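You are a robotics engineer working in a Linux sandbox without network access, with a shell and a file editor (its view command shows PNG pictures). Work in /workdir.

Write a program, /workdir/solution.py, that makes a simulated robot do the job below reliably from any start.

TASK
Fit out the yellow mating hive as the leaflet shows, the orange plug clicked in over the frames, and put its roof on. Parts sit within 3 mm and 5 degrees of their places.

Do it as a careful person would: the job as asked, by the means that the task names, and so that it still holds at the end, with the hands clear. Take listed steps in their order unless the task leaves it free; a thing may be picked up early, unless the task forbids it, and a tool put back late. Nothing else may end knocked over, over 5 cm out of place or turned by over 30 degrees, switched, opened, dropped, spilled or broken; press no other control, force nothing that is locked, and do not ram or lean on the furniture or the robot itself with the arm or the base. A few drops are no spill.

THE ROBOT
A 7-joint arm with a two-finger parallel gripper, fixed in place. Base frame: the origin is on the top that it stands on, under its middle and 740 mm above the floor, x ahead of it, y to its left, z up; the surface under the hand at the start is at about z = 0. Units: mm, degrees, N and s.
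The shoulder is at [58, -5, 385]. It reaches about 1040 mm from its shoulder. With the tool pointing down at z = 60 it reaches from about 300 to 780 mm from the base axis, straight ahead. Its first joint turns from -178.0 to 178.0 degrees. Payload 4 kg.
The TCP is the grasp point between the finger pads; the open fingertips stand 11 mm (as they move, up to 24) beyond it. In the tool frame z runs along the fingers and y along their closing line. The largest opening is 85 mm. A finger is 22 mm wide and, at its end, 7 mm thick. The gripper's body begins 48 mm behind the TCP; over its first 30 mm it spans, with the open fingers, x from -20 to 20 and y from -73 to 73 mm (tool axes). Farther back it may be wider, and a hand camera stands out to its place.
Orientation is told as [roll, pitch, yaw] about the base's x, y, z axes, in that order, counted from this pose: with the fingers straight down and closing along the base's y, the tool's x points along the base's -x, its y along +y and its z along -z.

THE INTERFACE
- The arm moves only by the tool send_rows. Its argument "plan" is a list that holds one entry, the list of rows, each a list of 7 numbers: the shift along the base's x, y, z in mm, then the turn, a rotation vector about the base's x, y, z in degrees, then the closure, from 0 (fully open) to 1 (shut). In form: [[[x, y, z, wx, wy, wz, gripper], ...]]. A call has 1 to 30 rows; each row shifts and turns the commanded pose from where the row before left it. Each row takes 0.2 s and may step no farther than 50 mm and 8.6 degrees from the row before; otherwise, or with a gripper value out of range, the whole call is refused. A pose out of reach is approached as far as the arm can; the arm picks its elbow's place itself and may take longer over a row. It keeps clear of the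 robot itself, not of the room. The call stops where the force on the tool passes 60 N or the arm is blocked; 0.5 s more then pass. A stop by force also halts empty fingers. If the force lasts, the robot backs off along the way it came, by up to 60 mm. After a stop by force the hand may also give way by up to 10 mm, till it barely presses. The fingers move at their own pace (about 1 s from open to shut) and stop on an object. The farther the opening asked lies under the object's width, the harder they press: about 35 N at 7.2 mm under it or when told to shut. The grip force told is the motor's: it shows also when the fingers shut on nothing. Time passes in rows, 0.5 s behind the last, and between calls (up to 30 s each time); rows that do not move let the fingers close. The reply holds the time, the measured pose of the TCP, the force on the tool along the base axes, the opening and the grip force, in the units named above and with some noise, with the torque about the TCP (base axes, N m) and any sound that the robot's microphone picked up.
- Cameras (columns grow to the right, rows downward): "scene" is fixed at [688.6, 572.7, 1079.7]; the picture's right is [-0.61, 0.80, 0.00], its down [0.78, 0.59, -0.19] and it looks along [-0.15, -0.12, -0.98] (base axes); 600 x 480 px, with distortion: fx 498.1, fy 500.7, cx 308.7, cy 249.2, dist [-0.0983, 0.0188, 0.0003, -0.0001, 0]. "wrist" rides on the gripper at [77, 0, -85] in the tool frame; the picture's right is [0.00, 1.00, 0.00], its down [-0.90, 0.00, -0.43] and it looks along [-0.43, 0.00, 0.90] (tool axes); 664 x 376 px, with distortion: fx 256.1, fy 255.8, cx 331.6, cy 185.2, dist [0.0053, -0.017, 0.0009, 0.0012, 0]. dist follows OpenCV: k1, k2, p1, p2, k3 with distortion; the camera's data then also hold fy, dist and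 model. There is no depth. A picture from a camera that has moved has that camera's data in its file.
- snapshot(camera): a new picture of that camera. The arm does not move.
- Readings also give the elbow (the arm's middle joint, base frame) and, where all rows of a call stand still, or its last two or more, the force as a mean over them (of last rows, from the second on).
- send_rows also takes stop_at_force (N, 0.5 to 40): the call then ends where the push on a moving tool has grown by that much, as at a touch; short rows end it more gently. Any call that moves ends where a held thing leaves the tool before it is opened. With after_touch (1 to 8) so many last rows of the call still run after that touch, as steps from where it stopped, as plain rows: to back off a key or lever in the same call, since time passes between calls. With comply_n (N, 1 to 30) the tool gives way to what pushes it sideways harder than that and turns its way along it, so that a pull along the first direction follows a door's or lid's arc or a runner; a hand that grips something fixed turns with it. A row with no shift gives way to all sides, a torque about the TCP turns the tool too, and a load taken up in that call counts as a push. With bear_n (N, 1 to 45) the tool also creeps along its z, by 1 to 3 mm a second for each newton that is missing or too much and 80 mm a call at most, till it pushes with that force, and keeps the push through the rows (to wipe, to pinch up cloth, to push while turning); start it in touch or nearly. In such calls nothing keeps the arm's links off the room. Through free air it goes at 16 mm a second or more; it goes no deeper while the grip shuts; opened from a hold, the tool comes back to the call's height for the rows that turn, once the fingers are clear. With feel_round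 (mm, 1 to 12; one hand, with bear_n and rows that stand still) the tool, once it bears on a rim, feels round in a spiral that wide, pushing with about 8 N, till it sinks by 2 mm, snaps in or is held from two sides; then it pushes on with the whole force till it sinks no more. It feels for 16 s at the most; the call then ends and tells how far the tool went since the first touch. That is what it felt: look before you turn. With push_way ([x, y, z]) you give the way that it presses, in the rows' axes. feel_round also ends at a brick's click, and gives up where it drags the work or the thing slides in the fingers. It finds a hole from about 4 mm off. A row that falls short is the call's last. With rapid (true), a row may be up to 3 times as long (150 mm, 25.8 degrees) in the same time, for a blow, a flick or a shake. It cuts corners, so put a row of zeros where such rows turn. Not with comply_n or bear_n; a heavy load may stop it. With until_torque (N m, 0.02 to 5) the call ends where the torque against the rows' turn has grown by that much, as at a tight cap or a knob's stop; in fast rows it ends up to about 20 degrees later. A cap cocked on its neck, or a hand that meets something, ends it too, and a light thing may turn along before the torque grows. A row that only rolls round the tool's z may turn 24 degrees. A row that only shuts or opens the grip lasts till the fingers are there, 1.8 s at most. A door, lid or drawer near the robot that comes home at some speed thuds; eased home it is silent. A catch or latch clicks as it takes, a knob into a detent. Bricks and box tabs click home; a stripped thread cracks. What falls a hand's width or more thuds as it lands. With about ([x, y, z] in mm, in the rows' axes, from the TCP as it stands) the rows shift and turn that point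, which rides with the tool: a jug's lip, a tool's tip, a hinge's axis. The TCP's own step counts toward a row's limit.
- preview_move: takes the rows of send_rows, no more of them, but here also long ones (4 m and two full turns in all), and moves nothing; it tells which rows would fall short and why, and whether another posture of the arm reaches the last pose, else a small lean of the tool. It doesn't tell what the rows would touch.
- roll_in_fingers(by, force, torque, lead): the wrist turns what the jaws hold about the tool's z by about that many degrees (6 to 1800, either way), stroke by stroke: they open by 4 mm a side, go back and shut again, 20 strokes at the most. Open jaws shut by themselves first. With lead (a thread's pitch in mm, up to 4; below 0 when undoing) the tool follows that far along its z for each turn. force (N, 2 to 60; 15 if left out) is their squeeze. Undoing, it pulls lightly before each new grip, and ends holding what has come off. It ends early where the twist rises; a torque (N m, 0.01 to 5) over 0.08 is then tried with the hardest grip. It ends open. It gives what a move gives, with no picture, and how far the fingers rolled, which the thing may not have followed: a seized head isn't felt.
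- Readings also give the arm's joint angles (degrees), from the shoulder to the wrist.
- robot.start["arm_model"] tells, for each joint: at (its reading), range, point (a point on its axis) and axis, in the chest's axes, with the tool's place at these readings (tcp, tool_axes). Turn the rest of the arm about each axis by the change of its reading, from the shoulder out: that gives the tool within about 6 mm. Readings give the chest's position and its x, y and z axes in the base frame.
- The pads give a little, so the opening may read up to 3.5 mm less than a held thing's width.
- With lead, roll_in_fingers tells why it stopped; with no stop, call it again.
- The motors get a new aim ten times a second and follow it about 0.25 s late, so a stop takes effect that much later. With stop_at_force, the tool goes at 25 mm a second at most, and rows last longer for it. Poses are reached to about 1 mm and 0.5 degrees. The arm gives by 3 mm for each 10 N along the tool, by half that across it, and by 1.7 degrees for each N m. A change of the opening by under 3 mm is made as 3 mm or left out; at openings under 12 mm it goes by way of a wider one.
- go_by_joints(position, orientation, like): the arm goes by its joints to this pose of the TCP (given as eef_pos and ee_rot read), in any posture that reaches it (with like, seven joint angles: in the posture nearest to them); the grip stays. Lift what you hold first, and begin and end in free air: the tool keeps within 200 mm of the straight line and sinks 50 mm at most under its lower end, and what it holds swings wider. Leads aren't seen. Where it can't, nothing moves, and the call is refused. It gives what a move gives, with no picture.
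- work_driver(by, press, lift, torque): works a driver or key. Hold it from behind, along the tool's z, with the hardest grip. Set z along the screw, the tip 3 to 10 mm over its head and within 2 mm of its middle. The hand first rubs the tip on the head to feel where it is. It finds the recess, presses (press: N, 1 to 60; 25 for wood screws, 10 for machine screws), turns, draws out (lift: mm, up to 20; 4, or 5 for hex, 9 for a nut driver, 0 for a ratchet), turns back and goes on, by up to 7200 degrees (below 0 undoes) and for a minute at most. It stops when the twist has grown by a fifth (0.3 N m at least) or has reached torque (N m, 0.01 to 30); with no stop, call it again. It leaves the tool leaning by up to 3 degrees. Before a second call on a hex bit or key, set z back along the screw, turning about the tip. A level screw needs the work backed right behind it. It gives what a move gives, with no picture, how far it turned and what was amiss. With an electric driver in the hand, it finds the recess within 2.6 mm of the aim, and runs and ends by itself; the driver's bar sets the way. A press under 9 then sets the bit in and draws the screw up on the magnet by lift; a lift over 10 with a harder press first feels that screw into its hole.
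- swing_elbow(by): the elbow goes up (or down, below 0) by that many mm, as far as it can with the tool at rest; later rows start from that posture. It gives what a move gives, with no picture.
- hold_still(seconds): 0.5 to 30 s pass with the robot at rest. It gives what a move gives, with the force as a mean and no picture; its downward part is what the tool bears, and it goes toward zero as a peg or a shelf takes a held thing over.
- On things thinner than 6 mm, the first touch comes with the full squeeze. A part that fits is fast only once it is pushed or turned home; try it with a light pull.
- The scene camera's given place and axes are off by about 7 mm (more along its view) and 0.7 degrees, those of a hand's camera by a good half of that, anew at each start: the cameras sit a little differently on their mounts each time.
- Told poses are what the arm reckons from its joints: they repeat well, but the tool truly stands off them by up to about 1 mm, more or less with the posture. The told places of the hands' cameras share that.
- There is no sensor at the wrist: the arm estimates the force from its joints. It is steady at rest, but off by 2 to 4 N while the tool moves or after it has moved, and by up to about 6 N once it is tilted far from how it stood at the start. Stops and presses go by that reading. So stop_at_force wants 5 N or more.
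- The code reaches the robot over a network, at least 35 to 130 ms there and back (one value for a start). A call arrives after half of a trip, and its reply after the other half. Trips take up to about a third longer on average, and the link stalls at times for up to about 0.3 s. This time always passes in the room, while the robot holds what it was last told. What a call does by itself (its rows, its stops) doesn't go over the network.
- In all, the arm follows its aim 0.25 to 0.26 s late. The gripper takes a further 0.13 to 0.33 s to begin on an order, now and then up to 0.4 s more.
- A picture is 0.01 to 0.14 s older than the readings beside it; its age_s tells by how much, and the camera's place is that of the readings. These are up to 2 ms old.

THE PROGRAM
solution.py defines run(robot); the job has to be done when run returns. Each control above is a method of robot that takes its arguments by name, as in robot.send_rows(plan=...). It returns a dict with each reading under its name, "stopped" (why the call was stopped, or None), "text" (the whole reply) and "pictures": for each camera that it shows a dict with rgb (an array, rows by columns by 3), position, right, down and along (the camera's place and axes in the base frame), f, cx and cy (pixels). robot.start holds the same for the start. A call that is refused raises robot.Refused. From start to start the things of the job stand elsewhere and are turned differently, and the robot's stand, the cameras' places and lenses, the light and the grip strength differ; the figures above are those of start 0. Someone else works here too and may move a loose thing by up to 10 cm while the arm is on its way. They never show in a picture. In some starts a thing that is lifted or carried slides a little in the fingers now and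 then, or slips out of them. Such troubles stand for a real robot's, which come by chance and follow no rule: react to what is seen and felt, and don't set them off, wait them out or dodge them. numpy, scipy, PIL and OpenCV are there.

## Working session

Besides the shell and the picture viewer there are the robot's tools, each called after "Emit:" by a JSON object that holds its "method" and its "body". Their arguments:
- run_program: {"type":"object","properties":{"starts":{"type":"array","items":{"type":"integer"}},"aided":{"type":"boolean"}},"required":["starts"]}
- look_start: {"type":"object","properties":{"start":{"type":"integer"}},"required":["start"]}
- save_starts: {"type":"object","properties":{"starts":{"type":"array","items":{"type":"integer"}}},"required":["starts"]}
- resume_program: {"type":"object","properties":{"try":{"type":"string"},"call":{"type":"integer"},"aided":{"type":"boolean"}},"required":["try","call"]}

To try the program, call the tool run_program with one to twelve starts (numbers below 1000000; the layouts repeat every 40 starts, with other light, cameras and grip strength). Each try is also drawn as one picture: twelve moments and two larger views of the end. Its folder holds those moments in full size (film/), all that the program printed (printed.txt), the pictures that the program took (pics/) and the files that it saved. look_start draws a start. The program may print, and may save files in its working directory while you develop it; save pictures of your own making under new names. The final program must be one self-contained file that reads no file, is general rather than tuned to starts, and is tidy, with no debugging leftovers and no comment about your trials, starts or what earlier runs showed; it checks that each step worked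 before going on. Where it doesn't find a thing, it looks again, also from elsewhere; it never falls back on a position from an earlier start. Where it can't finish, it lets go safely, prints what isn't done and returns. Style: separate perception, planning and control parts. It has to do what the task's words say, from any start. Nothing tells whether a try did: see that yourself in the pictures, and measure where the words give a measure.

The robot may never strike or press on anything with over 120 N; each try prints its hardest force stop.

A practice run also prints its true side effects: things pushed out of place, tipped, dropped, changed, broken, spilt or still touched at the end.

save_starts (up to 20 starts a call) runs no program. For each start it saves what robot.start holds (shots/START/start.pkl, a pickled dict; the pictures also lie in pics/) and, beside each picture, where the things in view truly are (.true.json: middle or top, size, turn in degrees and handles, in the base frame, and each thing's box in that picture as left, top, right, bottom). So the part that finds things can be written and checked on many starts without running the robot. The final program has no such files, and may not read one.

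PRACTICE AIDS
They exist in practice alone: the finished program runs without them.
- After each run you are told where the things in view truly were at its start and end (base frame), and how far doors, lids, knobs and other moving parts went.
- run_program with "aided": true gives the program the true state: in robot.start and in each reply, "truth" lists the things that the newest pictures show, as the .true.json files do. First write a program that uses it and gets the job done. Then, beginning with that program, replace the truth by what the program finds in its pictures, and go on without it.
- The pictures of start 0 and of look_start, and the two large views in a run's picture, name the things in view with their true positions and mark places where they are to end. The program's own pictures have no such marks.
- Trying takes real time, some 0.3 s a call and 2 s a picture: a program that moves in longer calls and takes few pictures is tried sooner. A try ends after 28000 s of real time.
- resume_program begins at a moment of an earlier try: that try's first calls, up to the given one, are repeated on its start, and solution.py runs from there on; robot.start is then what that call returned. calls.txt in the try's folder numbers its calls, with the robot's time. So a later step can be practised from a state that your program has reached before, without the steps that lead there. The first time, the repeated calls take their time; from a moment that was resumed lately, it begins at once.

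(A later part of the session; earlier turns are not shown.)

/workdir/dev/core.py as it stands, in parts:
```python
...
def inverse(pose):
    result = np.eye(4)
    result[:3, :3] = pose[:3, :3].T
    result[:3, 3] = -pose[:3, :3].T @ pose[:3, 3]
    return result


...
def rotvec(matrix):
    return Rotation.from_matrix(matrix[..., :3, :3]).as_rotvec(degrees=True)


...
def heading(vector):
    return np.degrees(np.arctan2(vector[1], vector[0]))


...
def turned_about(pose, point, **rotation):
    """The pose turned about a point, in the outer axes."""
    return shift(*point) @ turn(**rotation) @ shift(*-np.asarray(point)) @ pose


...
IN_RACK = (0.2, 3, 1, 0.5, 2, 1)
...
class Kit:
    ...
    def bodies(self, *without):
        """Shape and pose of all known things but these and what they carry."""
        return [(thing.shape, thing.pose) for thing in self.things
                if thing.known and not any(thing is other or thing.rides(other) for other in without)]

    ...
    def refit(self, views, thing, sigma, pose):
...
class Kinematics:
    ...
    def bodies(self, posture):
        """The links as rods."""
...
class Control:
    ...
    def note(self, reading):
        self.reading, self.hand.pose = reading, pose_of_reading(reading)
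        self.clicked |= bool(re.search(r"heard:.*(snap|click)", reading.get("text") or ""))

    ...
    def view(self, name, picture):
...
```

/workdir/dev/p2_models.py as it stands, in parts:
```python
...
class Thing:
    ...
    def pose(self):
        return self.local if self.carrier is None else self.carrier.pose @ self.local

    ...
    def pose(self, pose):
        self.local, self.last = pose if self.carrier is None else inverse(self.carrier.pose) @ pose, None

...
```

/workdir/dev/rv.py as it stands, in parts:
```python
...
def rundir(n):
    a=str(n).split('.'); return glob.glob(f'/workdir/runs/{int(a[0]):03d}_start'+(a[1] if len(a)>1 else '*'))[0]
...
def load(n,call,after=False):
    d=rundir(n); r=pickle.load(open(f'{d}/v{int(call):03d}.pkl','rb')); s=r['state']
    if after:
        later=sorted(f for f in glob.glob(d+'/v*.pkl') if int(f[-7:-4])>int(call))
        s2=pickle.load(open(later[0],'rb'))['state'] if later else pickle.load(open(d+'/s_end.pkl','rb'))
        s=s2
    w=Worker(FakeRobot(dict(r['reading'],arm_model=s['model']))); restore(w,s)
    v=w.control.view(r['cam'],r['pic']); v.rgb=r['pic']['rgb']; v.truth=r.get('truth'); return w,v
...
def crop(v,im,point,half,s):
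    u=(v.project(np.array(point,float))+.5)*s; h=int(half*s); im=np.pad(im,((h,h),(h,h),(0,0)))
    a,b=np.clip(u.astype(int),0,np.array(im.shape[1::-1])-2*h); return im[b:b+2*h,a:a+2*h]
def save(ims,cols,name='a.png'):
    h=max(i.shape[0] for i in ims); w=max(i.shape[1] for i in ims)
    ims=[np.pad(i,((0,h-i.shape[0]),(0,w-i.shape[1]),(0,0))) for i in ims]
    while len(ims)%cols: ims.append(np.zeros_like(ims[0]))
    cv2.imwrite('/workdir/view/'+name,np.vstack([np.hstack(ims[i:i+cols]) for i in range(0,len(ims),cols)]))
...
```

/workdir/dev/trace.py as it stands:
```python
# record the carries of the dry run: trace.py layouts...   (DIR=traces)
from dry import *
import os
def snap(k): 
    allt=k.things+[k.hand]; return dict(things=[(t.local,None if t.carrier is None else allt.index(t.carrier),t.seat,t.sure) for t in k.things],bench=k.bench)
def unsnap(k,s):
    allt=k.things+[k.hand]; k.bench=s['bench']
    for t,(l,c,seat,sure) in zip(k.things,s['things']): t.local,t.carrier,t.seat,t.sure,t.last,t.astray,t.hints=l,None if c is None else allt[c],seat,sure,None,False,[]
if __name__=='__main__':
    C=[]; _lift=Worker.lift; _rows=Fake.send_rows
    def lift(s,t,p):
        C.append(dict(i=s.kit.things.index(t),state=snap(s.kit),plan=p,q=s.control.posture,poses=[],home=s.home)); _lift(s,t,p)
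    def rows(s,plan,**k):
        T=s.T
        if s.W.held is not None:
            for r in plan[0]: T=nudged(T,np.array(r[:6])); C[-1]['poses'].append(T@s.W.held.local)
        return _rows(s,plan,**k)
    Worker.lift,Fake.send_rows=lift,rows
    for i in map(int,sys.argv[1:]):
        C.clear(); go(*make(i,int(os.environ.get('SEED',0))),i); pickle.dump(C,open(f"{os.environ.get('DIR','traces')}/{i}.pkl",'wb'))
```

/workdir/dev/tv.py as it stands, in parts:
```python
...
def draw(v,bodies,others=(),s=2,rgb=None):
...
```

```bash
cd /workdir/dev; cat p3_vision.py
```

```text
# =============================================================================
# Perception: pictures, outlines of the models in them, search and fitting
# =============================================================================

WRIST_MOUNT = shift(76.9, 0.0, -84.1) @ turn(-19.99, -19.95, 88.38)
SWELL = 0.6  # px by which blur and bevels may move a whole silhouette in or out

# Per material: hue and its spread (degrees), least and most saturation, least and most brightness.
# Brightness counts from the table's for coloured materials, and from that of the surroundings for grey ones.
COLOURS = {
    YELLOW: (46, 8, 0.34, 1.0, 0.4, 9), PINE: (36, 9, 0.18, 0.48, 0.6, 9), LINER: (29, 8, 0.26, 0.62, 0.15, 1.6),
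    BROWN: (23, 7, 0.22, 0.62, 0.2, 1.6), COMB: (39, 11, 0.42, 1.0, 0.2, 9), WHITE: (0, 999, 0.0, 0.16, 1.1, 9),
    RED: (0, 12, 0.27, 1.0, 0.3, 9), BLUE: (215, 14, 0.33, 1.0, 0.1, 9), ORANGE: (25, 8, 0.5, 1.0, 0.7, 9),
    WAX: (41, 9, 0.33, 0.8, 0.7, 9), PLY: (39, 10, 0.15, 0.44, 0.98, 9), TIN: (0, 999, 0.0, 0.2, 1.04, 9),
    GREEN: (150, 35, 0.1, 1.0, 0.0, 0.8), HOLE: (0, 999, 0.0, 1.0, 0.0, 0.85), PAPER: (0, 999, 0.0, 0.15, 1.1, 9),
}

# Shades are counted in steps of redness, blueness, brightness (as logarithms) and grain.
SHADES, SHADE_STEP, SHADE_ZERO = (36, 30, 12, 5), np.array([0.04, 0.08, 0.22, 0.077]), np.array([14, 20, 12, 0])


def ramp(value, width):
    return np.clip(0.5 + value / width, 0, 1)


def lookup(image, uv, interpolation=cv2.INTER_LINEAR):
    """Image values at an array of pixel positions with at least two leading axes."""
    flat = uv.reshape(len(uv), -1, 2).astype(np.float32)
    values = cv2.remap(image, flat, None, interpolation, borderMode=cv2.BORDER_REPLICATE)
    return values.reshape(uv.shape[:-1] + image.shape[2:])


def likeness_to(material, hue, saturation, brightness):
    """How well colours suit a material, from 0 to 1."""
    own, spread, pale, vivid, dark, bright = COLOURS[material]
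    return (ramp(spread - np.abs((hue - own + 180) % 360 - 180), 8) * ramp(saturation - pale + 0.1 * (pale == 0), 0.1)
            * ramp(vivid - saturation + 0.1 * (vivid == 1), 0.1) * ramp(brightness - dark, 0.2)
            * ramp(bright - brightness, 0.3)).astype(np.float32)


class Camera:
    """What is known of the error in a camera's told pose, and of the colours that it gives the materials."""

    def __init__(self, sigma):
        self.sigma, self.greys = np.array(sigma, float), []
        self.palette = np.zeros((len(MATERIALS) + 1,) + SHADES, np.float32)
        self.reset()

    def reset(self):
        self.error, self.correction, self.calibrated = np.zeros(6), np.eye(4), False

    def correct(self):
        self.correction = shift(*self.error[:3]) @ turn(*self.error[3:])

    @property
    def grey(self):
        """The colour of the table."""
        return np.median(self.greys, axis=0) if self.greys else np.full(3, 0.45)

    def balanced(self, rgb):
        """Hue, saturation and brightness of an image, less the camera's cast; the table's brightness is 1."""
        gain = (self.grey.mean() / self.grey * [0.97, 1.0, 1.02]) ** 0.7
        hue, saturation, value = cv2.split(cv2.cvtColor((rgb * gain).astype(np.float32), cv2.COLOR_RGB2HSV))
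        return hue, saturation, value / np.float32(self.grey.max())

    def odds(self):
        """Log frequencies of each material's shades: loose ones for a part in new light, and strict ones."""
        counts = self.palette / (self.palette.sum((1, 2, 3, 4), keepdims=True) + 1e-9)
        near, far = (gaussian_filter(counts, spread, mode="nearest").reshape(len(counts), -1)
                     for spread in ((0, 0.7, 0.7, 1.3, 0.6), (0, 1.8, 1.5, 3.5, 0.8)))
        red, blue, green, _ = ((np.indices(SHADES).reshape(4, -1).T + 0.5 - SHADE_ZERO) * SHADE_STEP).T
        colours = self.balanced(np.maximum(np.exp(np.dstack([red + green, green, blue + green])) - 0.02, 0))
        loose = 0.3 * near + 0.3 * far
        loose[MESH] += loose[WHITE]
        for material in set(COLOURS) - {WHITE, TIN, PAPER, HOLE}:
            likeness = likeness_to(material, *colours)[0]
            loose[material] += 0.4 * likeness / likeness.sum()
        return np.log(loose + 1e-5), np.log(0.9 * near + 0.1 * far + 2e-5)


class View:
    """One picture. `robot` lists the robot's bodies as (shape, pose); `tool` is given for the wrist camera."""

    def __init__(self, picture, camera, robot, tool=None):
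        self.camera, self.robot, self.tool = camera, robot, tool
        self.told = shift(*picture["position"])
        self.told[:3, :3] = Rotation.from_matrix(np.c_[picture["right"], picture["down"], picture["along"]]).as_matrix()
        if tool is not None:
            self.told = tool @ WRIST_MOUNT
        self.focal = np.array([picture["f"], picture.get("fy", picture["f"])])
        self.middle = np.array([picture["cx"], picture["cy"]])
        self.dist = np.array(picture.get("dist", np.zeros(5)), float)
        rgb = np.asarray(picture["rgb"], np.float32) / 255
        self.size = np.array(rgb.shape[1::-1])
        self.light = rgb ** 2
        smooth = cv2.GaussianBlur(rgb, (0, 0), 0.7)
        _, saturation, value = cv2.split(cv2.cvtColor(smooth, cv2.COLOR_RGB2HSV))
        grey = (saturation < 0.22) & (value > 0.2)
        if grey.sum() > 500:
            camera.greys.append(np.median(smooth[grey], axis=0))
        self.level, self.hsv, self.maps = float(camera.grey.max()), camera.balanced(smooth), {}

    @property
    def pose(self):
        return self.told @ self.camera.correction

    def distort(self, xy):
        k1, k2, p1, p2, k3 = self.dist
        x, y = xy[..., 0], xy[..., 1]
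        r = np.minimum(x * x + y * y, 3.0)
        scale = 1 + r * (k1 + r * (k2 + r * k3))
        return np.stack([x * scale + 2 * p1 * x * y + p2 * (r + 2 * x * x),
                         y * scale + 2 * p2 * x * y + p1 * (r + 2 * y * y)], -1)

    def project(self, points):
        local = carry(inverse(self.pose), points)
        return self.distort(local[..., :2] / np.maximum(local[..., 2:], 1.0)) * self.focal + self.middle

    def rays(self, uv):
        seen = (uv - self.middle) / self.focal
        xy = seen.copy()
        for _ in range(8):
            xy += seen - self.distort(xy)
        return unit(np.concatenate([xy, np.ones_like(xy[..., :1])], -1)) @ self.pose[:3, :3].T

    def shows(self, uv, border=4):
        return np.all((uv > border) & (uv < self.size - 1 - border), -1)

    def scale(self, point):
        """Pixels per mm at a point."""
        return self.focal[0] / max(carry(inverse(self.pose), point)[2], 40.0)

    def likeness(self, material):
        """How well each pixel's colour suits a material, from 0 to 1."""
        if material not in self.maps:
            hue, saturation, brightness = self.hsv
            if material in (WHITE, TIN, PAPER):
                brightness = brightness / (cv2.blur(cv2.blur(brightness, (71, 71)), (71, 71)) + 1e-3)
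            self.maps[material] = likeness_to(material, hue, saturation, brightness)
        return self.maps[material]

    def suits(self, materials, uv):
        """The likeness of each row of pixel positions to that row's material."""
        result = np.zeros(uv.shape[:-1], np.float32)
        for material in set(materials.tolist()) & set(COLOURS):
            rows = materials == material
            result[rows] = lookup(self.likeness(material), uv[rows])
        return result

    def cast(self, bodies, rays):
        """Distance, material, face and body number of what each ray meets first."""
        origin, count = self.pose[:3, 3], len(rays)
        depth, material = np.full(count, np.inf), np.full(count, BACKGROUND)
        face, body = np.zeros(count, int), np.full(count, -1)
        for number, (shape, pose) in enumerate(bodies):
            towards = carry(pose, shape.centre) - origin
            near = np.flatnonzero(towards @ towards - (rays @ towards) ** 2 < shape.radius ** 2)
            if len(near):
                hit = shape.cast(carry(inverse(pose), origin), rays[near] @ pose[:3, :3])
                first = hit[0] < depth[near]
                rows = near[first]
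                depth[rows], material[rows], face[rows] = (values[first] for values in hit)
                body[rows] = number
        return depth, material, face, body


class Outline:
    """Points on the visible edges of a shape, with the materials expected on the two sides of each."""

    def __init__(self, view, shape, pose, others, spacing=5.0, gap=1.3):
        eye, step = view.pose[:3, 3], spacing / view.scale(carry(pose, shape.centre))
        points, along = self.edge_points(shape, carry(inverse(pose), eye), step)
        world = carry(pose, points)
        uv = view.project(world)
        tangent = view.project(world + 0.2 * along @ pose[:3, :3].T) - uv
        keep = view.shows(uv) & (np.linalg.norm(tangent, axis=1) > 0.02)
        depth = np.linalg.norm(world - eye, axis=1)
        keep[keep] = view.cast([(shape, pose)], unit(world[keep] - eye))[0] > depth[keep] - 0.3
        points, uv, depth, normal = points[keep], uv[keep], depth[keep], unit(tangent[keep])[:, ::-1] * (1, -1)
        offsets = np.array([-gap, gap, -2.4 * gap, 2.4 * gap])
        rays = view.rays(uv[:, None] + offsets[:, None] * normal[:, None]).reshape(-1, 3)
        far, material, face, body = (a.reshape(-1, 4) for a in view.cast([(shape, pose)] + others, rays))
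        mine = body == 0
        edge = (material[:, 0] != material[:, 1]) | (face[:, 0] != face[:, 1]) | (body[:, 0] != body[:, 1])
        edge &= mine[:, :2].any(1) & ~(mine & (material >= MESH))[:, :2].any(1)
        hidden = ((body > 0) & (far < depth[:, None] - 0.5)).any(1)
        # Of points that crowd together on the same edge in the picture, one is enough.
        cells = np.c_[uv // (0.7 * spacing), np.round(normal * np.where(mine[:, :1], 1, -1)),
                      material[:, 0] != material[:, 1], edge, hidden]
        edge &= np.isin(np.arange(len(uv)), np.unique(cells @ 9.0 ** np.array([9, 5, 4, 3, 2, 1, 0]), True)[1])
        keep = edge & ~hidden
        self.hidden = (edge & hidden).sum()
        flip = ~mine[keep, 0]
        self.points, self.uv, self.scale = points[keep], uv[keep], view.focal[0] / depth[keep]
        self.normal = np.where(flip[:, None], -normal[keep], normal[keep])
        self.inner = np.where(flip, material[keep, 1], material[keep, 0])
        self.outer = np.where(flip, material[keep, 0], material[keep, 1])
        self.clean = ((face[:, :2] == face[:, 2:]) & (material[:, :2] == material[:, 2:])).all(1)[keep]
        self.border, self.silhouette = self.inner != self.outer, ~mine[keep, :2].all(1)

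    @staticmethod
    def edge_points(shape, eye, step):
        lines, points, along = [shape.edges], [], []
        for x, y, radius, z0, z1, material in shape.rods:
            angle = np.linspace(0, 2 * np.pi, max(12, int(8 * radius / step)), endpoint=False)
            for z in (z1,) if material == HOLE else (z0, z1):
                points.append(np.c_[x + radius * np.cos(angle), y + radius * np.sin(angle), 0 * angle + z])
                along.append(np.c_[-np.sin(angle), np.cos(angle), 0 * angle])
            away = np.hypot(eye[0] - x, eye[1] - y)
            if away > radius and material != HOLE:
                for a in np.arctan2(eye[1] - y, eye[0] - x) + np.array([-1, 1]) * np.arccos(radius / away):
                    lines.append([[(x + radius * np.cos(a), y + radius * np.sin(a), z) for z in (z0, z1)]])
        lines = np.concatenate(lines)
        span = lines[:, 1] - lines[:, 0]
        counts = np.round(np.linalg.norm(span, axis=1) / step + 0.1).astype(int)
        line = np.repeat(np.arange(len(lines)), counts)
        part = (np.arange(len(line)) - np.repeat(np.cumsum(counts) - counts, counts) + 0.5) / counts[line]
        return np.vstack(points + [lines[line, 0] + part[:, None] * span[line]]), np.vstack(along + [unit(span[line])])

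    def match(self, view, reach):
        """The offset along each normal to the best picture edge within reach (px), and that edge's merit."""
        steps = np.arange(-reach - 2.5, reach + 2.6, 0.5)
        uv = self.uv[:, None] + steps[:, None] * self.normal[:, None]
        across = self.normal[:, None, ::-1] * (1, -1)
        profile = sum(lookup(view.light, uv + k * across, cv2.INTER_CUBIC) for k in (-1.2, 0, 1.2)) / 3
        slope = np.linalg.norm(profile[:, 5:-3] - profile[:, 3:-5], axis=2)
        before = np.linalg.norm(profile[:, 4:-4] - profile[:, 2:-6], axis=2)
        after = np.linalg.norm(profile[:, 6:-2] - profile[:, 4:-4], axis=2)
        strength = np.minimum(slope / (profile[:, 4:-4].mean(2) + 0.15 * view.level ** 2) / 0.3, 1.5)
        own, other = view.suits(self.inner, uv), view.suits(self.outer, uv)
        colour = np.where(self.border[:, None], own[:, :-8] * (1 - 0.6 * own[:, 8:]) + 0.3 * other[:, 8:],
                          0.7 * np.minimum(own[:, :-8], own[:, 8:]))
        merit = (slope >= before) * (slope > after) * strength * (0.15 + colour)
        best = (merit * np.exp(-(steps[4:-4] / (reach + 0.5)) ** 2)).argmax(1)
        a, b, c, merit = (values[np.arange(len(best)), best] for values in (before, slope, after, merit))
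        return steps[4:-4][best] + np.clip(0.25 * (a - c) / (a - 2 * b + c - 1e-9), -0.3, 0.3), merit


def agreement(view, shape, pose, others):
    """The share of a shape's border that the picture bears out, and how many points of that border show."""
    outline = Outline(view, shape, pose, others, spacing=2.5)
    count = int(outline.border.sum())
    if count < 6:
        return 0.0, 0
    tolerance = np.maximum(0.55 * outline.scale, 1.1 if view.tool is None or view.camera.calibrated else 2.2)
    offset, merit = outline.match(view, round(min(tolerance.max() + 0.9, 3)))
    if outline.silhouette.sum() > 40:
        offset -= outline.silhouette * np.clip(np.median(offset[outline.silhouette]), -SWELL, SWELL)
    good = ramp(merit - 0.25, 0.25) * ramp(tolerance - np.abs(offset), 0.8)
    return good[outline.border].sum() / (count + 6), count


def novelty(view, shape, pose, old, others):
    """The share of a shape's outline that lies off the outline that it has in an old pose."""
    new, known = Outline(view, shape, pose, others, 3).uv, Outline(view, shape, old, others, 1).uv
    return (cdist(new, known).min(1) > 1.1).mean() if len(new) and len(known) else 1.0


def uncovered(view, shape, pose, material):
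    """How many pixels have the colour of a material though the shape would not show there."""
    rows, columns = np.nonzero(cv2.erode(view.likeness(material), np.ones((3, 3)))[::2, ::2] > 0.5)
    return 4 * np.isinf(view.cast([(shape, pose)], view.rays(2.0 * np.c_[columns, rows]))[0]).sum()


def search(view, shape, poses, others, span, gap=3.0, axes=((1, 0, 0), (0, 1, 0))):
    """Slide each pose by up to `span` along two axes; the best (score, pose) of each, best first."""
    results, axes = [], np.array(axes, float)
    for pose in poses:
        scale = view.scale(carry(pose, shape.centre))
        spacing = np.clip(shape.radius * scale / 14, 2.5, 12)
        outline = Outline(view, shape, pose, others, spacing, gap)
        rows = np.flatnonzero(outline.border)
        if len(rows) < 8:
            continue
        count = int(min(span * scale / (0.7 * gap), 20)) + 1
        grid = np.stack(np.meshgrid(*[np.linspace(-span, span, 2 * count + 1)] * 2), -1).reshape(-1, 2)
        world = carry(pose, outline.points[rows])
        motion = np.stack([view.project(world + axis) - outline.uv[rows] for axis in axes], 1)
        uv = outline.uv[rows, None] + grid @ motion
        inside, outside = (uv + side * gap * outline.normal[rows, None] for side in (-1, 1))
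        inner, outer = outline.inner[rows], outline.outer[rows]
        score = view.suits(inner, inside) - 0.7 * view.suits(inner, outside)
        known = np.isin(outer, list(COLOURS))[:, None]
        score = np.where(known, (score + view.suits(outer, outside) - 0.7 * view.suits(outer, inside)) / 2, score)
        score = (score * view.shows(uv, 0)).sum(0) / (len(rows) + 0.3 * outline.hidden + 4)
        results.append((score.max(), shift(*(grid[score.argmax()] @ axes)) @ pose))
    return sorted(results, key=lambda result: -result[0])


class Unknown:
    """A pose to be fitted: it may leave `start` by steps of size `sigma` along and about the axes of `pivot`."""

    def __init__(self, shape, start, pivot, sigma, others):
        self.shape, self.start, self.pivot, self.others = shape, start, pivot, others
        self.sigma, self.error = np.array(sigma, float), np.zeros(6)

    @property
    def pose(self):
        return self.pivot @ shift(*self.error[:3]) @ turn(*self.error[3:]) @ inverse(self.pivot) @ self.start


def fit(views, unknowns, reaches=(4, 3, 2, 1.5, 1.5), calibrate=False):
    """Move the unknown poses, and with `calibrate` the cameras too, until model edges lie on picture edges."""
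    blocks = [(unknown.error, unknown.sigma) for unknown in unknowns]
    cameras = list({view.camera: 0 for view in views if calibrate})
    blocks += [(camera.error, camera.sigma) for camera in cameras]
    column = {id(error): 6 * i for i, (error, _) in enumerate(blocks)}
    pairs = list(itertools.product(views, unknowns))
    prior = np.concatenate([sigma for _, sigma in blocks] + [np.full(len(pairs), SWELL)]) ** -2.0
    for reach in reaches:
        jacobians, offsets, weights = [], [], []
        for number, (view, unknown) in enumerate(pairs):
            outline = Outline(view, unknown.shape, unknown.pose, unknown.others + view.robot,
                              np.clip(unknown.shape.radius * view.scale(unknown.pose[:3, 3]) / 20, 2.5, 6))
            if len(outline.uv) < 6:
                continue
            offset, merit = outline.match(view, reach)
            world = carry(unknown.pose, outline.points)
            pull = np.stack([np.sum((view.project(world + 0.1 * axis) - outline.uv) * outline.normal, 1) / 0.1
                             for axis in np.eye(3)], 1)
            jacobian = np.zeros((len(world), len(prior)))
            jacobian[:, 6 * len(blocks) + number] = outline.silhouette
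            pivot = unknown.pivot @ shift(*unknown.error[:3])
            for error, frame, sign in ((unknown.error, pivot, 1), (view.camera.error, view.pose, -1)):
                if id(error) in column:
                    moment = np.radians(np.cross(world - frame[:3, 3], pull))
                    start = column[id(error)]
                    jacobian[:, start:start + 6] = sign * np.hstack([pull @ frame[:3, :3], moment @ frame[:3, :3]])
            jacobians.append(jacobian)
            offsets.append(offset)
            weights.append(np.minimum(merit / 0.4, 1) ** 2 * np.where(outline.clean, 1.0, 0.3))
        if not jacobians:
            return
        jacobian, offset, weight = np.vstack(jacobians), np.concatenate(offsets), np.concatenate(weights)
        state, step = np.concatenate([error for error, _ in blocks] + [np.zeros(len(pairs))]), np.zeros(len(prior))
        for tolerance in reach * np.array([0.8, 0.5, 0.35, 0.3]):
            weighted = jacobian.T * (2 * weight / (1 + ((offset - jacobian @ step) / tolerance) ** 2) ** 2)
            step = np.linalg.solve(weighted @ jacobian + np.diag(prior), weighted @ offset - prior * state)
        for i, (error, _) in enumerate(blocks):
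            error += step[6 * i:6 * i + 6]
        for camera in cameras:
            camera.correct()


def reconcile(views, sightings, unknown):
    """Find the cameras' errors and the one pose that explain the poses in which a shape seems to stand."""
    cameras = list(dict.fromkeys(view.camera for view in views))
    points, sigma = unknown.shape.skin(40), np.array([owner.sigma for owner in [unknown] + cameras])
    seen = [view.project(carry(pose, points)) for view, pose in zip(views, sightings)]

    def residuals(scaled):
        for owner, error in zip([unknown] + cameras, scaled.reshape(-1, 6) * sigma):
            owner.error[:] = error
        for camera in cameras:
            camera.correct()
        misses = [(view.project(carry(unknown.pose, points)) - uv)[view.shows(uv)] for view, uv in zip(views, seen)]
        return np.r_[np.vstack(misses).ravel() / 2, scaled]
    residuals(least_squares(residuals, np.zeros(sigma.size), loss="soft_l1").x)


# =============================================================================
# Perception: the search for a part that has fallen and may lie in any pose
# =============================================================================

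class Chart:
    """A picture without its distortion, at half its size, beside what the known bodies would show there."""

    def __init__(self, view, bodies):
        self.view, self.eye, self.size = view, view.pose[:3, 3], view.size // 2
        self.lens = np.c_[np.diag(np.r_[view.focal / 2, 0])[:, :2], np.r_[view.middle / 2, 1]] @ inverse(view.pose)[:3]
        pixels = np.dstack(np.meshgrid(*[np.arange(size) for size in self.size], [1.0]))
        rays = pixels.reshape(-1, 3) @ np.linalg.inv(self.lens[:, :3]).T
        depth, material, _, _ = view.cast(bodies + view.robot, unit(rays))
        self.depth, self.material = (depth / np.linalg.norm(rays, axis=1)).astype(np.float32), material
        rgb = np.sqrt(view.light) + 0.02
        red, green, blue = np.log(cv2.split(cv2.GaussianBlur(rgb, (0, 0), 0.9)))
        grain = cv2.blur(np.abs(np.log(rgb[..., 1]) - cv2.GaussianBlur(green, (0, 0), 1.2)), (5, 5))
        traits = np.dstack([red - green, blue - green, green, np.sqrt(np.abs(grain))])
        uv = view.project(self.eye + 100 * rays).reshape(*self.size[::-1], 2)
        steps = lookup(traits, uv).reshape(-1, 4) / SHADE_STEP + SHADE_ZERO
        self.shade = np.ravel_multi_index(steps.astype(int).T, SHADES, mode="clip")
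        self.clues = None

    def learn(self, but=()):
        """Add the picture's colours to those that the camera knows for each material."""
        plan, kernel = self.material.reshape(self.size[::-1]).astype(np.float32), np.ones((3, 3))
        plain = (cv2.erode(plan, kernel) == cv2.dilate(plan, kernel)).ravel()
        palette = self.view.camera.palette.reshape(len(MATERIALS) + 1, -1)
        for material in np.setdiff1d(self.material[plain], but).astype(int):
            shades = self.shade[plain & (self.material == material)]
            palette[material] += np.bincount(shades, minlength=palette.shape[1]) / np.sqrt(len(shades))

    def weigh(self, odds):
        """For each material, how much better each pixel suits it than what is expected there, from -1 to 1."""
        sought, expected = odds
        self.clues = np.clip((sought[:, self.shade] - expected[self.material, self.shade]) / 2.5, -1, 1)
        return self

    def read(self, clues, materials, seen):
        """The clues at points in the lens's coordinates, 0 for those that do not show."""
        column, row, depth = seen[..., 0, :], seen[..., 1, :], np.maximum(seen[..., 2, :], 1)
        column, row = (column / depth + 0.5).astype(np.int32), (row / depth + 0.5).astype(np.int32)
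        inside = (column > 0) & (column < self.size[0]) & (row > 0) & (row < self.size[1]) & (depth > 60)
        pixel = (row * self.size[0] + column) * inside
        return clues.take(materials * len(self.depth) + pixel) * (inside & (depth < self.depth[pixel] + 2))


FLIPS = [turn(x=180), turn(y=180), turn(z=180), turn(x=90), turn(x=-90)]
SIGHTS = Rotation.random(300, random_state=0).apply(UP)


@functools.lru_cache(None)
def aspects(shape):
    """For each direction of sight: points spread over what shows of a shape, their materials, and that area."""
    points, materials, areas = [], [], []
    rank = np.arange(2500)
    disc = shape.radius * np.sqrt(rank / len(rank))[:, None] * np.c_[np.cos(2.39996 * rank), np.sin(2.39996 * rank)]
    for sight in SIGHTS:
        rays = unit(disc @ np.linalg.svd([sight])[2][1:] - 1000 * sight)
        depth, material, _ = shape.cast(shape.centre + 1000 * sight, rays)
        hits = np.flatnonzero(np.isfinite(depth))
        picks = np.random.default_rng(0).choice(hits, 240, replace=len(hits) < 240)
        points.append(np.c_[1000 * sight + depth[picks, None] * rays[picks], np.ones(len(picks))].T)
        materials.append(material[picks])
        areas.append(len(hits))
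    return np.array(points, np.float32), np.array(materials), np.array(areas) / max(areas)


class Quest:
    """Searches a box of space for the poses of a shape that best explain what is new in several charts."""

    CELL = 4.0

    def __init__(self, charts, shape, bodies, centre, span):
        self.charts, self.shape, self.random = charts, shape, np.random.default_rng(0)
        self.low, self.centre, self.span = np.r_[centre - span - shape.radius, -10], centre, span
        self.solid = np.zeros(((np.r_[centre + span + shape.radius, 260] - self.low) // self.CELL).astype(int), bool)
        self.solid[:, :, :2] = True
        for other, pose in bodies:
            for low, high in zip(other.low[:len(other.boxes)] + 1.8, other.high - 1.7):
                inner = np.stack(np.meshgrid(*map(np.arange, low, high, [3.0] * 3)), -1).reshape(-1, 3)
                self.solid.flat[self.cells(carry(pose, inner))] = True
        self.skin = self.random.permutation(shape.skin(6))[:120] - shape.centre

    def cells(self, points):
        steps = np.moveaxis((points - self.low) / self.CELL, -1, 0).astype(int)
        return np.ravel_multi_index(steps, self.solid.shape, mode="clip")

    def rate(self, poses, count=240):
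        """Scores for poses of the shape's middle, from that many points in each chart."""
        points, materials, areas = aspects(self.shape)
        turns, middles = poses[:, :3, :3], poses[:, :3, 3]
        skin = self.skin[:count] @ turns.transpose(0, 2, 1) + middles[:, None]
        scores = -2.0 * self.solid.take(self.cells(skin)).mean(1)
        for chart in self.charts:
            sight = (np.einsum("nij,ni->nj", turns, chart.eye - middles) @ SIGHTS.T).argmax(1)
            seen = (chart.lens @ poses).astype(np.float32) @ points[sight, :, :count]
            clues = chart.read(chart.clues, materials[sight, :count], seen)
            nearness = (260 / np.maximum(seen[:, 2].mean(1), 150)) ** 2
            scores += clues.mean(1) * areas[sight] * nearness / len(self.charts)
        return scores

    def sites(self, count):
        """Places for the shape's middle, drawn by how much the pictures speak for them."""
        steps = np.arange(-self.span, self.span, 8.0)
        sites = np.stack(np.meshgrid(self.centre[0] + steps, self.centre[1] + steps, np.arange(4, 180, 8.0), [1.0]))
        sites, support = sites.reshape(4, -1), 0
        for chart in self.charts:
            clues = chart.clues[np.unique(self.shape.material)].max(0).reshape(chart.size[::-1])
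            size = 0.12 * self.shape.radius * chart.view.scale(np.r_[self.centre, 50])
            support = support + chart.read(cv2.GaussianBlur(clues, (0, 0), size), 0, chart.lens @ sites)
        weight = np.maximum(support, 1e-3).astype(float) ** 4
        return sites[:3, self.random.choice(len(weight), count, p=weight / weight.sum())].T

    def climb(self, poses, size, count):
        """Each pose, or a better one at about this angle (radians) from it; the best first, without repeats."""
        tries = np.repeat(poses[:, None], 30, axis=1)
        steps = self.random.normal(0, size, (len(tries), 30, 6)) * np.linspace(0, 1, 30)[:, None] ** 0.5
        turns = Rotation.from_rotvec(steps[..., 3:].reshape(-1, 3)).as_matrix().reshape(-1, 30, 3, 3)
        tries[..., :3, :3] = turns @ tries[..., :3, :3]
        tries[..., :3, 3] += 0.5 * self.shape.radius * steps[..., :3]
        scores = self.rate(tries.reshape(-1, 4, 4), count).reshape(-1, 30)
        order = np.argsort(-scores.max(1))
        poses = tries[order, scores.argmax(1)[order]]
        traits = (poses[:, :3] / (1, 1, 1, 0.5 * self.shape.radius)).reshape(len(poses), -1)
        return poses[~np.tril(cdist(traits, traits) < 0.35, -1).any(1)]

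    def best(self, hints):
        """The best poses that climbs from the hints and from many chance poses arrive at."""
        poses = np.tile(np.eye(4), (30000, 1, 1))
        poses[:, :3, :3] = Rotation.random(len(poses), random_state=0).as_matrix()
        poses[:, :3, 3] = self.sites(len(poses))
        poses = poses[np.argsort(-self.rate(poses, 40))]
        for keep, size, count in ((800, 0.3, 40), (600, 0.2, 40), (400, 0.15, 60), (200, 0.1, 60)):
            poses = self.climb(poses[:keep], size, count)
        flipped = [pose @ flip for pose in poses[:20] for flip in FLIPS]
        poses = np.array([hint @ shift(*self.shape.centre) for hint in hints] + flipped + list(poses[:80]))
        for size, count in ((0.12, 80), (0.08, 80), (0.05, 120), (0.03, 240), (0.02, 240)):
            poses = self.climb(poses, size, count)[:round(1000 * size) + 20]
        return poses @ shift(*-self.shape.centre)
```

```bash
cd /workdir/dev; cat p2_models.py | sed -n 1,290p | grep -n "RACK\|class Thing" ; sed -n '/^class Thing/,$p' p2_models.py; cat mk.py; cat tv.py | head -40
```

```text
143:RACK_FRAMES = [shift(x, 0, 94) for x in (-60, -20, 20, 60)]
144:RACK_EXCLUDER = shift(98, 0, 102.5)
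145:RACK = Shape([(-80, 152, -50, 50, 0, 8, BROWN)]
211:class Thing:
class Thing:
    """A rigid body whose pose is known in the base frame, or relative to the thing that carries it.

    `marks` are the materials by which it is spotted, `rests` the ways in which it can lie on the table,
    `period` is the turn about its z that leaves it the same, and `handles` tell where it is best pinched.
    The `spares` are handles by which it can be got out of an awkward place.
    """

    def __init__(self, name, shape, marks=(), rests=(np.eye(4),), period=360, handles=(), spares=()):
        self.name, self.shape, self.marks, self.period = name, shape, marks, period
        self.handles, self.spares = tuple(handles), tuple(spares)
        self.rests = [shift(z=-carry(rest, shape.skin(6))[:, 2].min()) @ rest for rest in rests]
        self.twins = [np.eye(4)] + [turn(z=180)] * (period < 360)
        self.attitudes = np.array([rest @ twin for rest in self.rests
                                   for twin in self.twins[:1 if abs(rest[2, 2]) > 0.999 else 2]])
        self.carrier, self.local = None, None
        self.seat = None  # its slot in its carrier
        self.sure = False  # whether a close picture has shown it where it is
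        self.last = None  # where it was before it was lost
        self.astray = False  # whether it may lie anyhow, after it has been lost
        self.hints = []  # poses near which it may have come to lie

    @property
    def known(self):
        return self.local is not None and (self.carrier is None or self.carrier.known)

    @property
    def pose(self):
        return self.local if self.carrier is None else self.carrier.pose @ self.local

    @pose.setter
    def pose(self, pose):
        self.local, self.last = pose if self.carrier is None else inverse(self.carrier.pose) @ pose, None

    @property
    def centre(self):
        return carry(self.pose, self.shape.centre)

    def ride(self, carrier, seat=None):
        pose = self.pose
        self.carrier, self.seat = carrier, seat
        self.pose = pose

    def rides(self, other):
        return self.carrier is not None and (self.carrier is other or self.carrier.rides(other))

    def lose(self):
        self.hints, self.astray = self.hints + [self.pose], True
        self.last, self.carrier, self.local, self.seat, self.sure = self.pose, None, None, None, False

    def doubt(self):
        """Note that the thing is not where it was thought to be; one that was not on the table may be anywhere."""
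        self.sure = False
        if self.known and (self.carrier is not None or self.levelled(self.pose) is None):
            self.lose()

    def squared(self, pose):
        """A round thing's pose, named so that its y lies level, across the line from the robot if it stands upright."""
        across = np.cross(UP, pose[:3, 2] if abs(pose[2, 2]) < 0.97 else pose[:3, 3])
        return pose if self.period else pose @ turn(z=heading(across @ pose[:3, :3]) - 90)

    def offset(self, a, b):
        """Distance of the middle and angle between two poses of the thing, up to its symmetry."""
        distance = np.linalg.norm(carry(a, self.shape.centre) - carry(b, self.shape.centre))
        if self.period == 0:
            return distance, np.degrees(np.arccos(np.clip(a[:3, 2] @ b[:3, 2], -1, 1)))
        return distance, min(apart(a @ twin, b)[1] for twin in self.twins)

    def levelled(self, pose):
        """The nearest pose in which the thing rests on the table, or None if this one is far from any."""
        middle = carry(pose, self.shape.centre)
        for rest, twin in itertools.product(self.rests, self.twins):
            up, height = (rest @ twin)[2, :3], carry(rest, self.shape.centre)[2]
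            if self.period == 0:
                up = np.r_[unit(pose[2, :2]) * np.hypot(*up[:2]), up[2]]
            tilt = np.degrees(np.cross(pose[:3, :3] @ up, UP))
            if up @ pose[2, :3] > 0.998 and abs(middle[2] - height) < 3:
                return nudged(pose @ shift(*self.shape.centre), np.r_[0, 0, height - middle[2], tilt]) @ shift(
                    *-self.shape.centre)
        return None
# usage: mk.py [state=path] [only=a,b] [exp=file] [save=0]  -> development build of solution.py
import sys,base64,glob,pickle
a=dict(x.split('=') for x in sys.argv[1:])
core=''.join(open(f).read() for f in sorted(glob.glob('/workdir/dev/p[0-9]_*.py')))
key='        found = max(fits, key=merit)\n'; assert core.count(key)==1
core=core.replace(key,key+'        self.debug = fits, np.array([uncovered(view, part.shape, f.pose, RED) for f in fits]), np.array([merit(f) for f in fits])\n')
open('/workdir/dev/core.py','w').write(core)
st=base64.b64encode(open(a['state'],'rb').read()).decode() if 'state' in a else ''
if st: print('resume at call',pickle.load(open(a['state'],'rb'))['calls'])
s=core+f"\nSTATE={st!r}\nONLY={a['only'].split(',') if 'only' in a else None}\nSAVE={a.get('save','1')}\n"+open('/workdir/dev/hook.py').read()
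if 'exp' in a: s+='\n'+open(a['exp']).read()
compile(s,'s','exec'); open('/workdir/solution.py','w').write(s)
import pickle,json,time,sys,glob
from core import *
import meas
np.set_printoptions(precision=2,suppress=True,linewidth=170)
def hand(tool,w): return [(finger_shape(round(w)),tool),(palm_shape(round(w)),tool)]
def xview(run,name,cam,camname='wrist'):
    p=meas.load(run,name,camname); r=pickle.load(open(f'/workdir/runs/{run}/x_{name}.pkl','rb')); w=r.get('gripper_width',85)
    v=View(p,cam,hand(p['tool'],w)[:1],p['tool'] if camname=='wrist' else None); v.rgb=p['rgb']; v.name=p['name']; v.p=p; v.w=w
    return v
GATE_LYING=shift(z=2.9)@turn(x=75.56)
def true_things(th):
    out=[]
    for t in th:
        n=t['name'].split()[-1]; c=t['centre']; Z=turn(z=t['yaw']); P=shift(*c)@Z
        if n=='hive': out.append((n,HIVE,P@shift(0,15,-57)))
        if n=='frame': out.append((n,FRAME,P@shift(z=43)))
        if n=='excluder': out+= [(n,EXCLUDER,P@shift(z=47.3)),('rack',RACK,P@shift(-98,0,-c[2]))]
        if n=='gate': out.append((n,GATE,shift(c[0],c[1],3.5)@Z@turn(x=75.56)@shift(0,9.5,-40)))
        if n=='feeder': out.append((n,FEEDER,P@shift(z=-45)))
        if n=='board': out.append((n,BOARD,P@shift(z=-c[2])))
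        if n=='roof': out.append((n,ROOF,P@shift(z=-31)))
        if n=='plug': out.append((n,PLUG,P@turn(y=90)@shift(z=1.5)))
        if n=='rest': out.append((n,REST,P@shift(z=-12)))
        if n=='leaflet': out.append((n,LEAFLET,P@shift(0,-103,-133)@LEAFLET_LEAN))
    return out
def draw(v,bodies,others=(),s=2,rgb=None):
    im=cv2.resize((v.rgb if rgb is None else rgb)[:,:,::-1],None,fx=s,fy=s,interpolation=cv2.INTER_CUBIC)
    for i,(sh,P) in enumerate(bodies):
        o=Outline(v,sh,P,[b for j,b in enumerate(bodies) if j!=i]+list(others)+v.robot,spacing=8/s)
        if not len(o.uv): continue
        d,m=o.match(v,2.)
        for uv,dd,mm in zip(o.uv,d,m):
            cv2.circle(im,tuple(int(a) for a in np.round((uv+.5)*s-.5)),1,(255,0,255) if mm<.1 else (0,255,0) if abs(dd)<.6 else (0,0,255),-1)
    return im
def wire(v,bodies,im,s,col=(0,255,255)):
    for sh,P in bodies:
        pts,_=Outline.edge_points(sh,carry(inverse(P),v.pose[:3,3]),1.0)
        for uv in v.project(carry(P,pts)):
            a,b=np.round((uv+.5)*s-.5).astype(int)
            if 0<=a<im.shape[1] and 0<=b<im.shape[0]: im[b,a]=col
```

```bash
cd /workdir/dev; export OMP_NUM_THREADS=1; python mk.py; cat > t41.py <<'E'
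from rv import *
w,v=load('26.55',168); k=w.kit
vs=[v]
for c in (162,165):
    r=pickle.load(open(rundir('26.55')+f'/v{c}.pkl','rb')); w.control.note(dict(r['reading'])); u=w.control.view('wrist',r['pic']); u.rgb=r['pic']['rgb']; vs.append(u)
for t in v.truth:
    if any(n in t['name'] for n in('frame','excl','rack')): print({a:b for a,b in t.items() if a not in('box','handles')})
print('rack',k.rack.pose[:3,3],heading(k.rack.pose[:2,0]))
for f in k.frames:
    if not f.known: print(f.name,'lost');continue
    slot, foot = k.rack.pose @ f.seat, (0, 0, 8 - f.seat[2, 3])
    print(f.name,[(l,round(x.share,2),x.count,round(rotvec(inverse(slot)@x.pose)[1])) for l in (0,-12,12,-18,18,-24,24) for x in [k.refit(vs,f,IN_RACK,slot@turned_about(np.eye(4),foot,y=l))]])
ims=[]
for u in vs: ims.append(crop(u,draw(u,k.bodies(),s=3),k.rack.centre,110,3))
save(ims,3)
E
python t41.py; sed -n 140,152p p2_models.py
```

```text
{'name': 'little comb frame', 'centre': [334.0, 551.0, 50.0], 'size': [14.0, 134.0, 86.0], 'yaw': -178.0, 'tilt': 19, 'foot_top_z': [7.0, 92.0]}
{'name': 'little comb frame', 'centre': [294.0, 549.0, 50.0], 'size': [14.0, 134.0, 86.0], 'yaw': -178.0, 'tilt': 19, 'foot_top_z': [7.0, 92.0]}
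{'name': 'little comb frame', 'centre': [254.0, 548.0, 50.0], 'size': [14.0, 134.0, 86.0], 'yaw': -178.0, 'tilt': 19, 'foot_top_z': [7.0, 92.0]}
{'name': 'little comb frame', 'centre': [214.0, 546.0, 50.0], 'size': [14.0, 134.0, 86.0], 'yaw': -178.0, 'tilt': 19, 'foot_top_z': [7.0, 92.0]}
{'name': 'white queen excluder', 'centre': [193.0, 533.0, 63.0], 'size': [8.0, 134.0, 94.0], 'yaw': -178.0, 'tilt': 40, 'foot_top_z': [25.0, 102.0]}
{'name': 'slotted frame holder', 'centre': [225.0, 547.0, 15.0], 'size': [232.0, 100.0, 30.0], 'yaw': -178.0, 'tilt': 0, 'foot_top_z': [0.0, 30.0]}
rack [261.54 547.96  -0.04] -178.07306123782533
frame 1 [(0, np.float64(0.3), np.float64(304.0), 2), (-12, np.float64(0.7), np.float64(345.0), -18), (12, np.float64(0.74), np.float64(136.0), 12), (-18, np.float64(0.7), np.float64(346.0), -19), (18, np.float64(0.8), np.float64(123.0), 18), (-24, np.float64(0.7), np.float64(343.0), -19), (24, np.float64(0.0), np.float64(0.0), 24)]
frame 2 [(0, np.float64(0.35), np.float64(324.0), 1), (-12, np.float64(0.6), np.float64(316.0), -18), (12, np.float64(0.67), np.float64(207.0), 11), (-18, np.float64(0.6), np.float64(317.0), -18), (18, np.float64(0.75), np.float64(130.0), 18), (-24, np.float64(0.59), np.float64(317.0), -18), (24, np.float64(0.32), np.float64(97.0), 23)]
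frame 3 [(0, np.float64(0.25), np.float64(381.0), -1), (-12, np.float64(0.55), np.float64(345.0), -18), (12, np.float64(0.32), np.float64(195.0), 13), (-18, np.float64(0.55), np.float64(343.0), -18), (18, np.float64(0.44), np.float64(220.0), 14), (-24, np.float64(0.42), np.float64(319.0), -28), (24, np.float64(0.16), np.float64(168.0), 25)]
frame 4 [(0, np.float64(0.26), np.float64(560.0), -3), (-12, np.float64(0.24), np.float64(562.0), -12), (12, np.float64(0.16), np.float64(529.0), 13), (-18, np.float64(0.3), np.float64(559.0), -19), (18, np.float64(0.13), np.float64(516.0), 16), (-24, np.float64(0.28), np.float64(535.0), -23), (24, np.float64(0.14), np.float64(509.0), 24)]
                 + both_sides(1, -2, 2, 50, 57, -88, -10, WHITE) + [(-1, 1, -50, 50, -88, -10, MESH)])

# The rack's origin is between its second and third slot.
RACK_FRAMES = [shift(x, 0, 94) for x in (-60, -20, 20, 60)]
RACK_EXCLUDER = shift(98, 0, 102.5)
RACK = Shape([(-80, 152, -50, 50, 0, 8, BROWN)]
             + [(x + s * gap, x + s * (gap + 4.5), -30, 30, 8, 30, BROWN) for s in (-1, 1)
                for x, gap in ((-60, 6), (-20, 6), (20, 6), (60, 6), (98, 3), (133, 2.5))])

# The gate's origin is at the foot of its back; its lug points to -y.
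GATE = Shape([(-25, 25, -3, 0, 7, 80, RED), (-13, 13, -19, -3, 62, 80, RED)]
             + both_sides(0, 15.5, 25, -3, 0, 0, 7, RED) + both_sides(0, 3.5, 8.5, -3, 0, 0, 7, RED))
FEEDER = Shape([(-22, 22, -53, 53, 0, 3, BLUE), (-22, 22, -6, 6, 76, 90, BLUE)]
```

```bash
cd /workdir/dev; export OMP_NUM_THREADS=1; cat ed.py; cat rec.py | head -120; cat recsum.py
```

```text
def sub(f,a,b):
    f='/workdir/dev/'+f; s=open(f).read(); assert s.count(a)>=1,(f,a); open(f,'w').write(s.replace(a,b))
# planner-level recovery of fallen parts: rec.py half [names]  or rec.py lay.n ...
from trace import *
import collections
D=os.environ.get('DIR','traces')
Worker.locate=lambda s,t:None
def bring(s,f,p):
    t=f.thing; s.log.append(('seat' if p.place.local is not None else 'lay%d'%np.argmax(t.attitudes[:,2,:3]@p.place.pose[2,:3]))+f'({p.grip.width},{p.cost:.0f})')
    t.carrier,t.seat,t.sure=None,None,True; t.pose=p.place.pose if p.place.local is None else f.base.pose@f.seat
def lose(t):
    from phys import drop
    Q,_=drop(t.shape,raised(t.pose,1),CUR[0].bodies(t)); L=t.levelled(Q); t.pose=Q if L is None else L
CUR=[None]; Thing.lose=lose
def shunt(s,f,q):
    p=s.planner.shunt(f,s.kit.hive.pose@s.home,q); s.log.append('shunt')
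    if p is None: raise Hopeless('no shunt')
    home=s.kit.hive.pose@s.home; s.kit.hive.pose=p.place.pose; s.home=inverse(p.place.pose)@home
def rake(s,t,stroke):
    from phys import drop
    c=t.centre; Q,_=drop(t.shape,shift(*(stroke[1]-stroke[0])[:3,3]+2*UP)@t.pose,s.kit.bodies(t)) if stroke.bearing else drop(t.shape,t.pose,s.kit.bodies(t),push=stroke[:2])
    L=t.levelled(Q); t.pose=Q if L is None else L; s.log.append(('rake' if stroke.bearing else 'push')+f'({np.linalg.norm(t.centre-c):.0f}/{apart(*stroke[:2])[0]:.0f})')
Worker.bring,Worker.shunt,Worker.rake=bring,shunt,rake
W={}
def carrying(self, thing, grip, pick, way, place, bodies):
    router = Router(self.arm, bodies, grip.width); put, hover = place.pose @ grip.tool, raised(pick, HOVER, way)
    return (0.5,[put]) if len(self.stroke(pick, hover, router)) and len(self.stroke(put, raised(put, place.entry), router)) else (np.inf,[])
Planner.carrying=carrying
def setup(c):
    if c['lay'] not in W: W[c['lay']]=make(c['lay'])[0]
    w=W[c['lay']]; k=w.kit; unsnap(k,c['state']); w.home=c['home']; t=k.things[c['i']]; L=t.levelled(c['pose']); t.carrier=t.seat=None; t.pose=c['pose'] if L is None else L; t.sure=t.astray=True; w.log=[]; CUR[0]=k
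    return w,t,next(f for f in w.fittings if f.thing is t)
def solve(c):
    w,t,f=setup(c); t0=time.time(); res='LOOP'
    try:
        for _ in range(9):
            if w.seated(f): res='ok'; break
            w.advance(f)
    except Hopeless as e: res='FAIL'
    h=carry(inverse(w.kit.hive.pose),carry(c['pose'],t.shape.centre))
    print(f"{c['lay']}.{c['n']} {c['name']} {c['kind']} {res} {' '.join(w.log)} | h{h.round().astype(int).tolist()} up{c['pose'][2,:3].round(1).tolist()} r{np.hypot(*c['pose'][:2,3]):.0f} {time.time()-t0:.0f}s",flush=True)
def cases(lays=range(40)): return [dict(c,n=n) for i in lays if os.path.exists(f'{D}/c{i}.pkl') for n,c in enumerate(pickle.load(open(f'{D}/c{i}.pkl','rb')))]
def case(s): return cases([int(s.split('.')[0])])[int(s.split('.')[1])]
if __name__=='__main__':
    if '.' in sys.argv[1]: C=[case(s) for s in sys.argv[1:]]
    else: C=[c for c in cases() if c['kind']!='OFF' and (len(sys.argv)<3 or c['name'].split()[0] in sys.argv[2:])][int(sys.argv[1])::int(os.environ.get('STEP',2))]
    for c in C: solve(c)
import sys,collections,glob
L=[l.strip() for f in (sys.argv[1:] or ['/tmp/r0.txt','/tmp/r1.txt']) for l in open(f) if ' | ' in l]
T=collections.defaultdict(lambda:[0,0,0,0])
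for l in L:
    a=l.split(' | ')[0].split(); name=a[1]; kind=next(x for x in a if x in('table','hive','deep','rack','lean')); t=T[name,kind]; t[0]+=1; t[1]+='ok' not in a; t[2]+=len(a)-a.index(kind)-2; t[3]+=any(x[:4] in('rake','push') for x in a)
for n in dict.fromkeys(k[0] for k in T): print(n,'  '.join(f'{k[1]} {t[1]}/{t[0]} (mv {t[2]/t[0]:.1f} rk {t[3]})' for k,t in sorted(T.items()) if k[0]==n))
print('fails',sum(t[1] for t in T.values()),'of',len(L))
```

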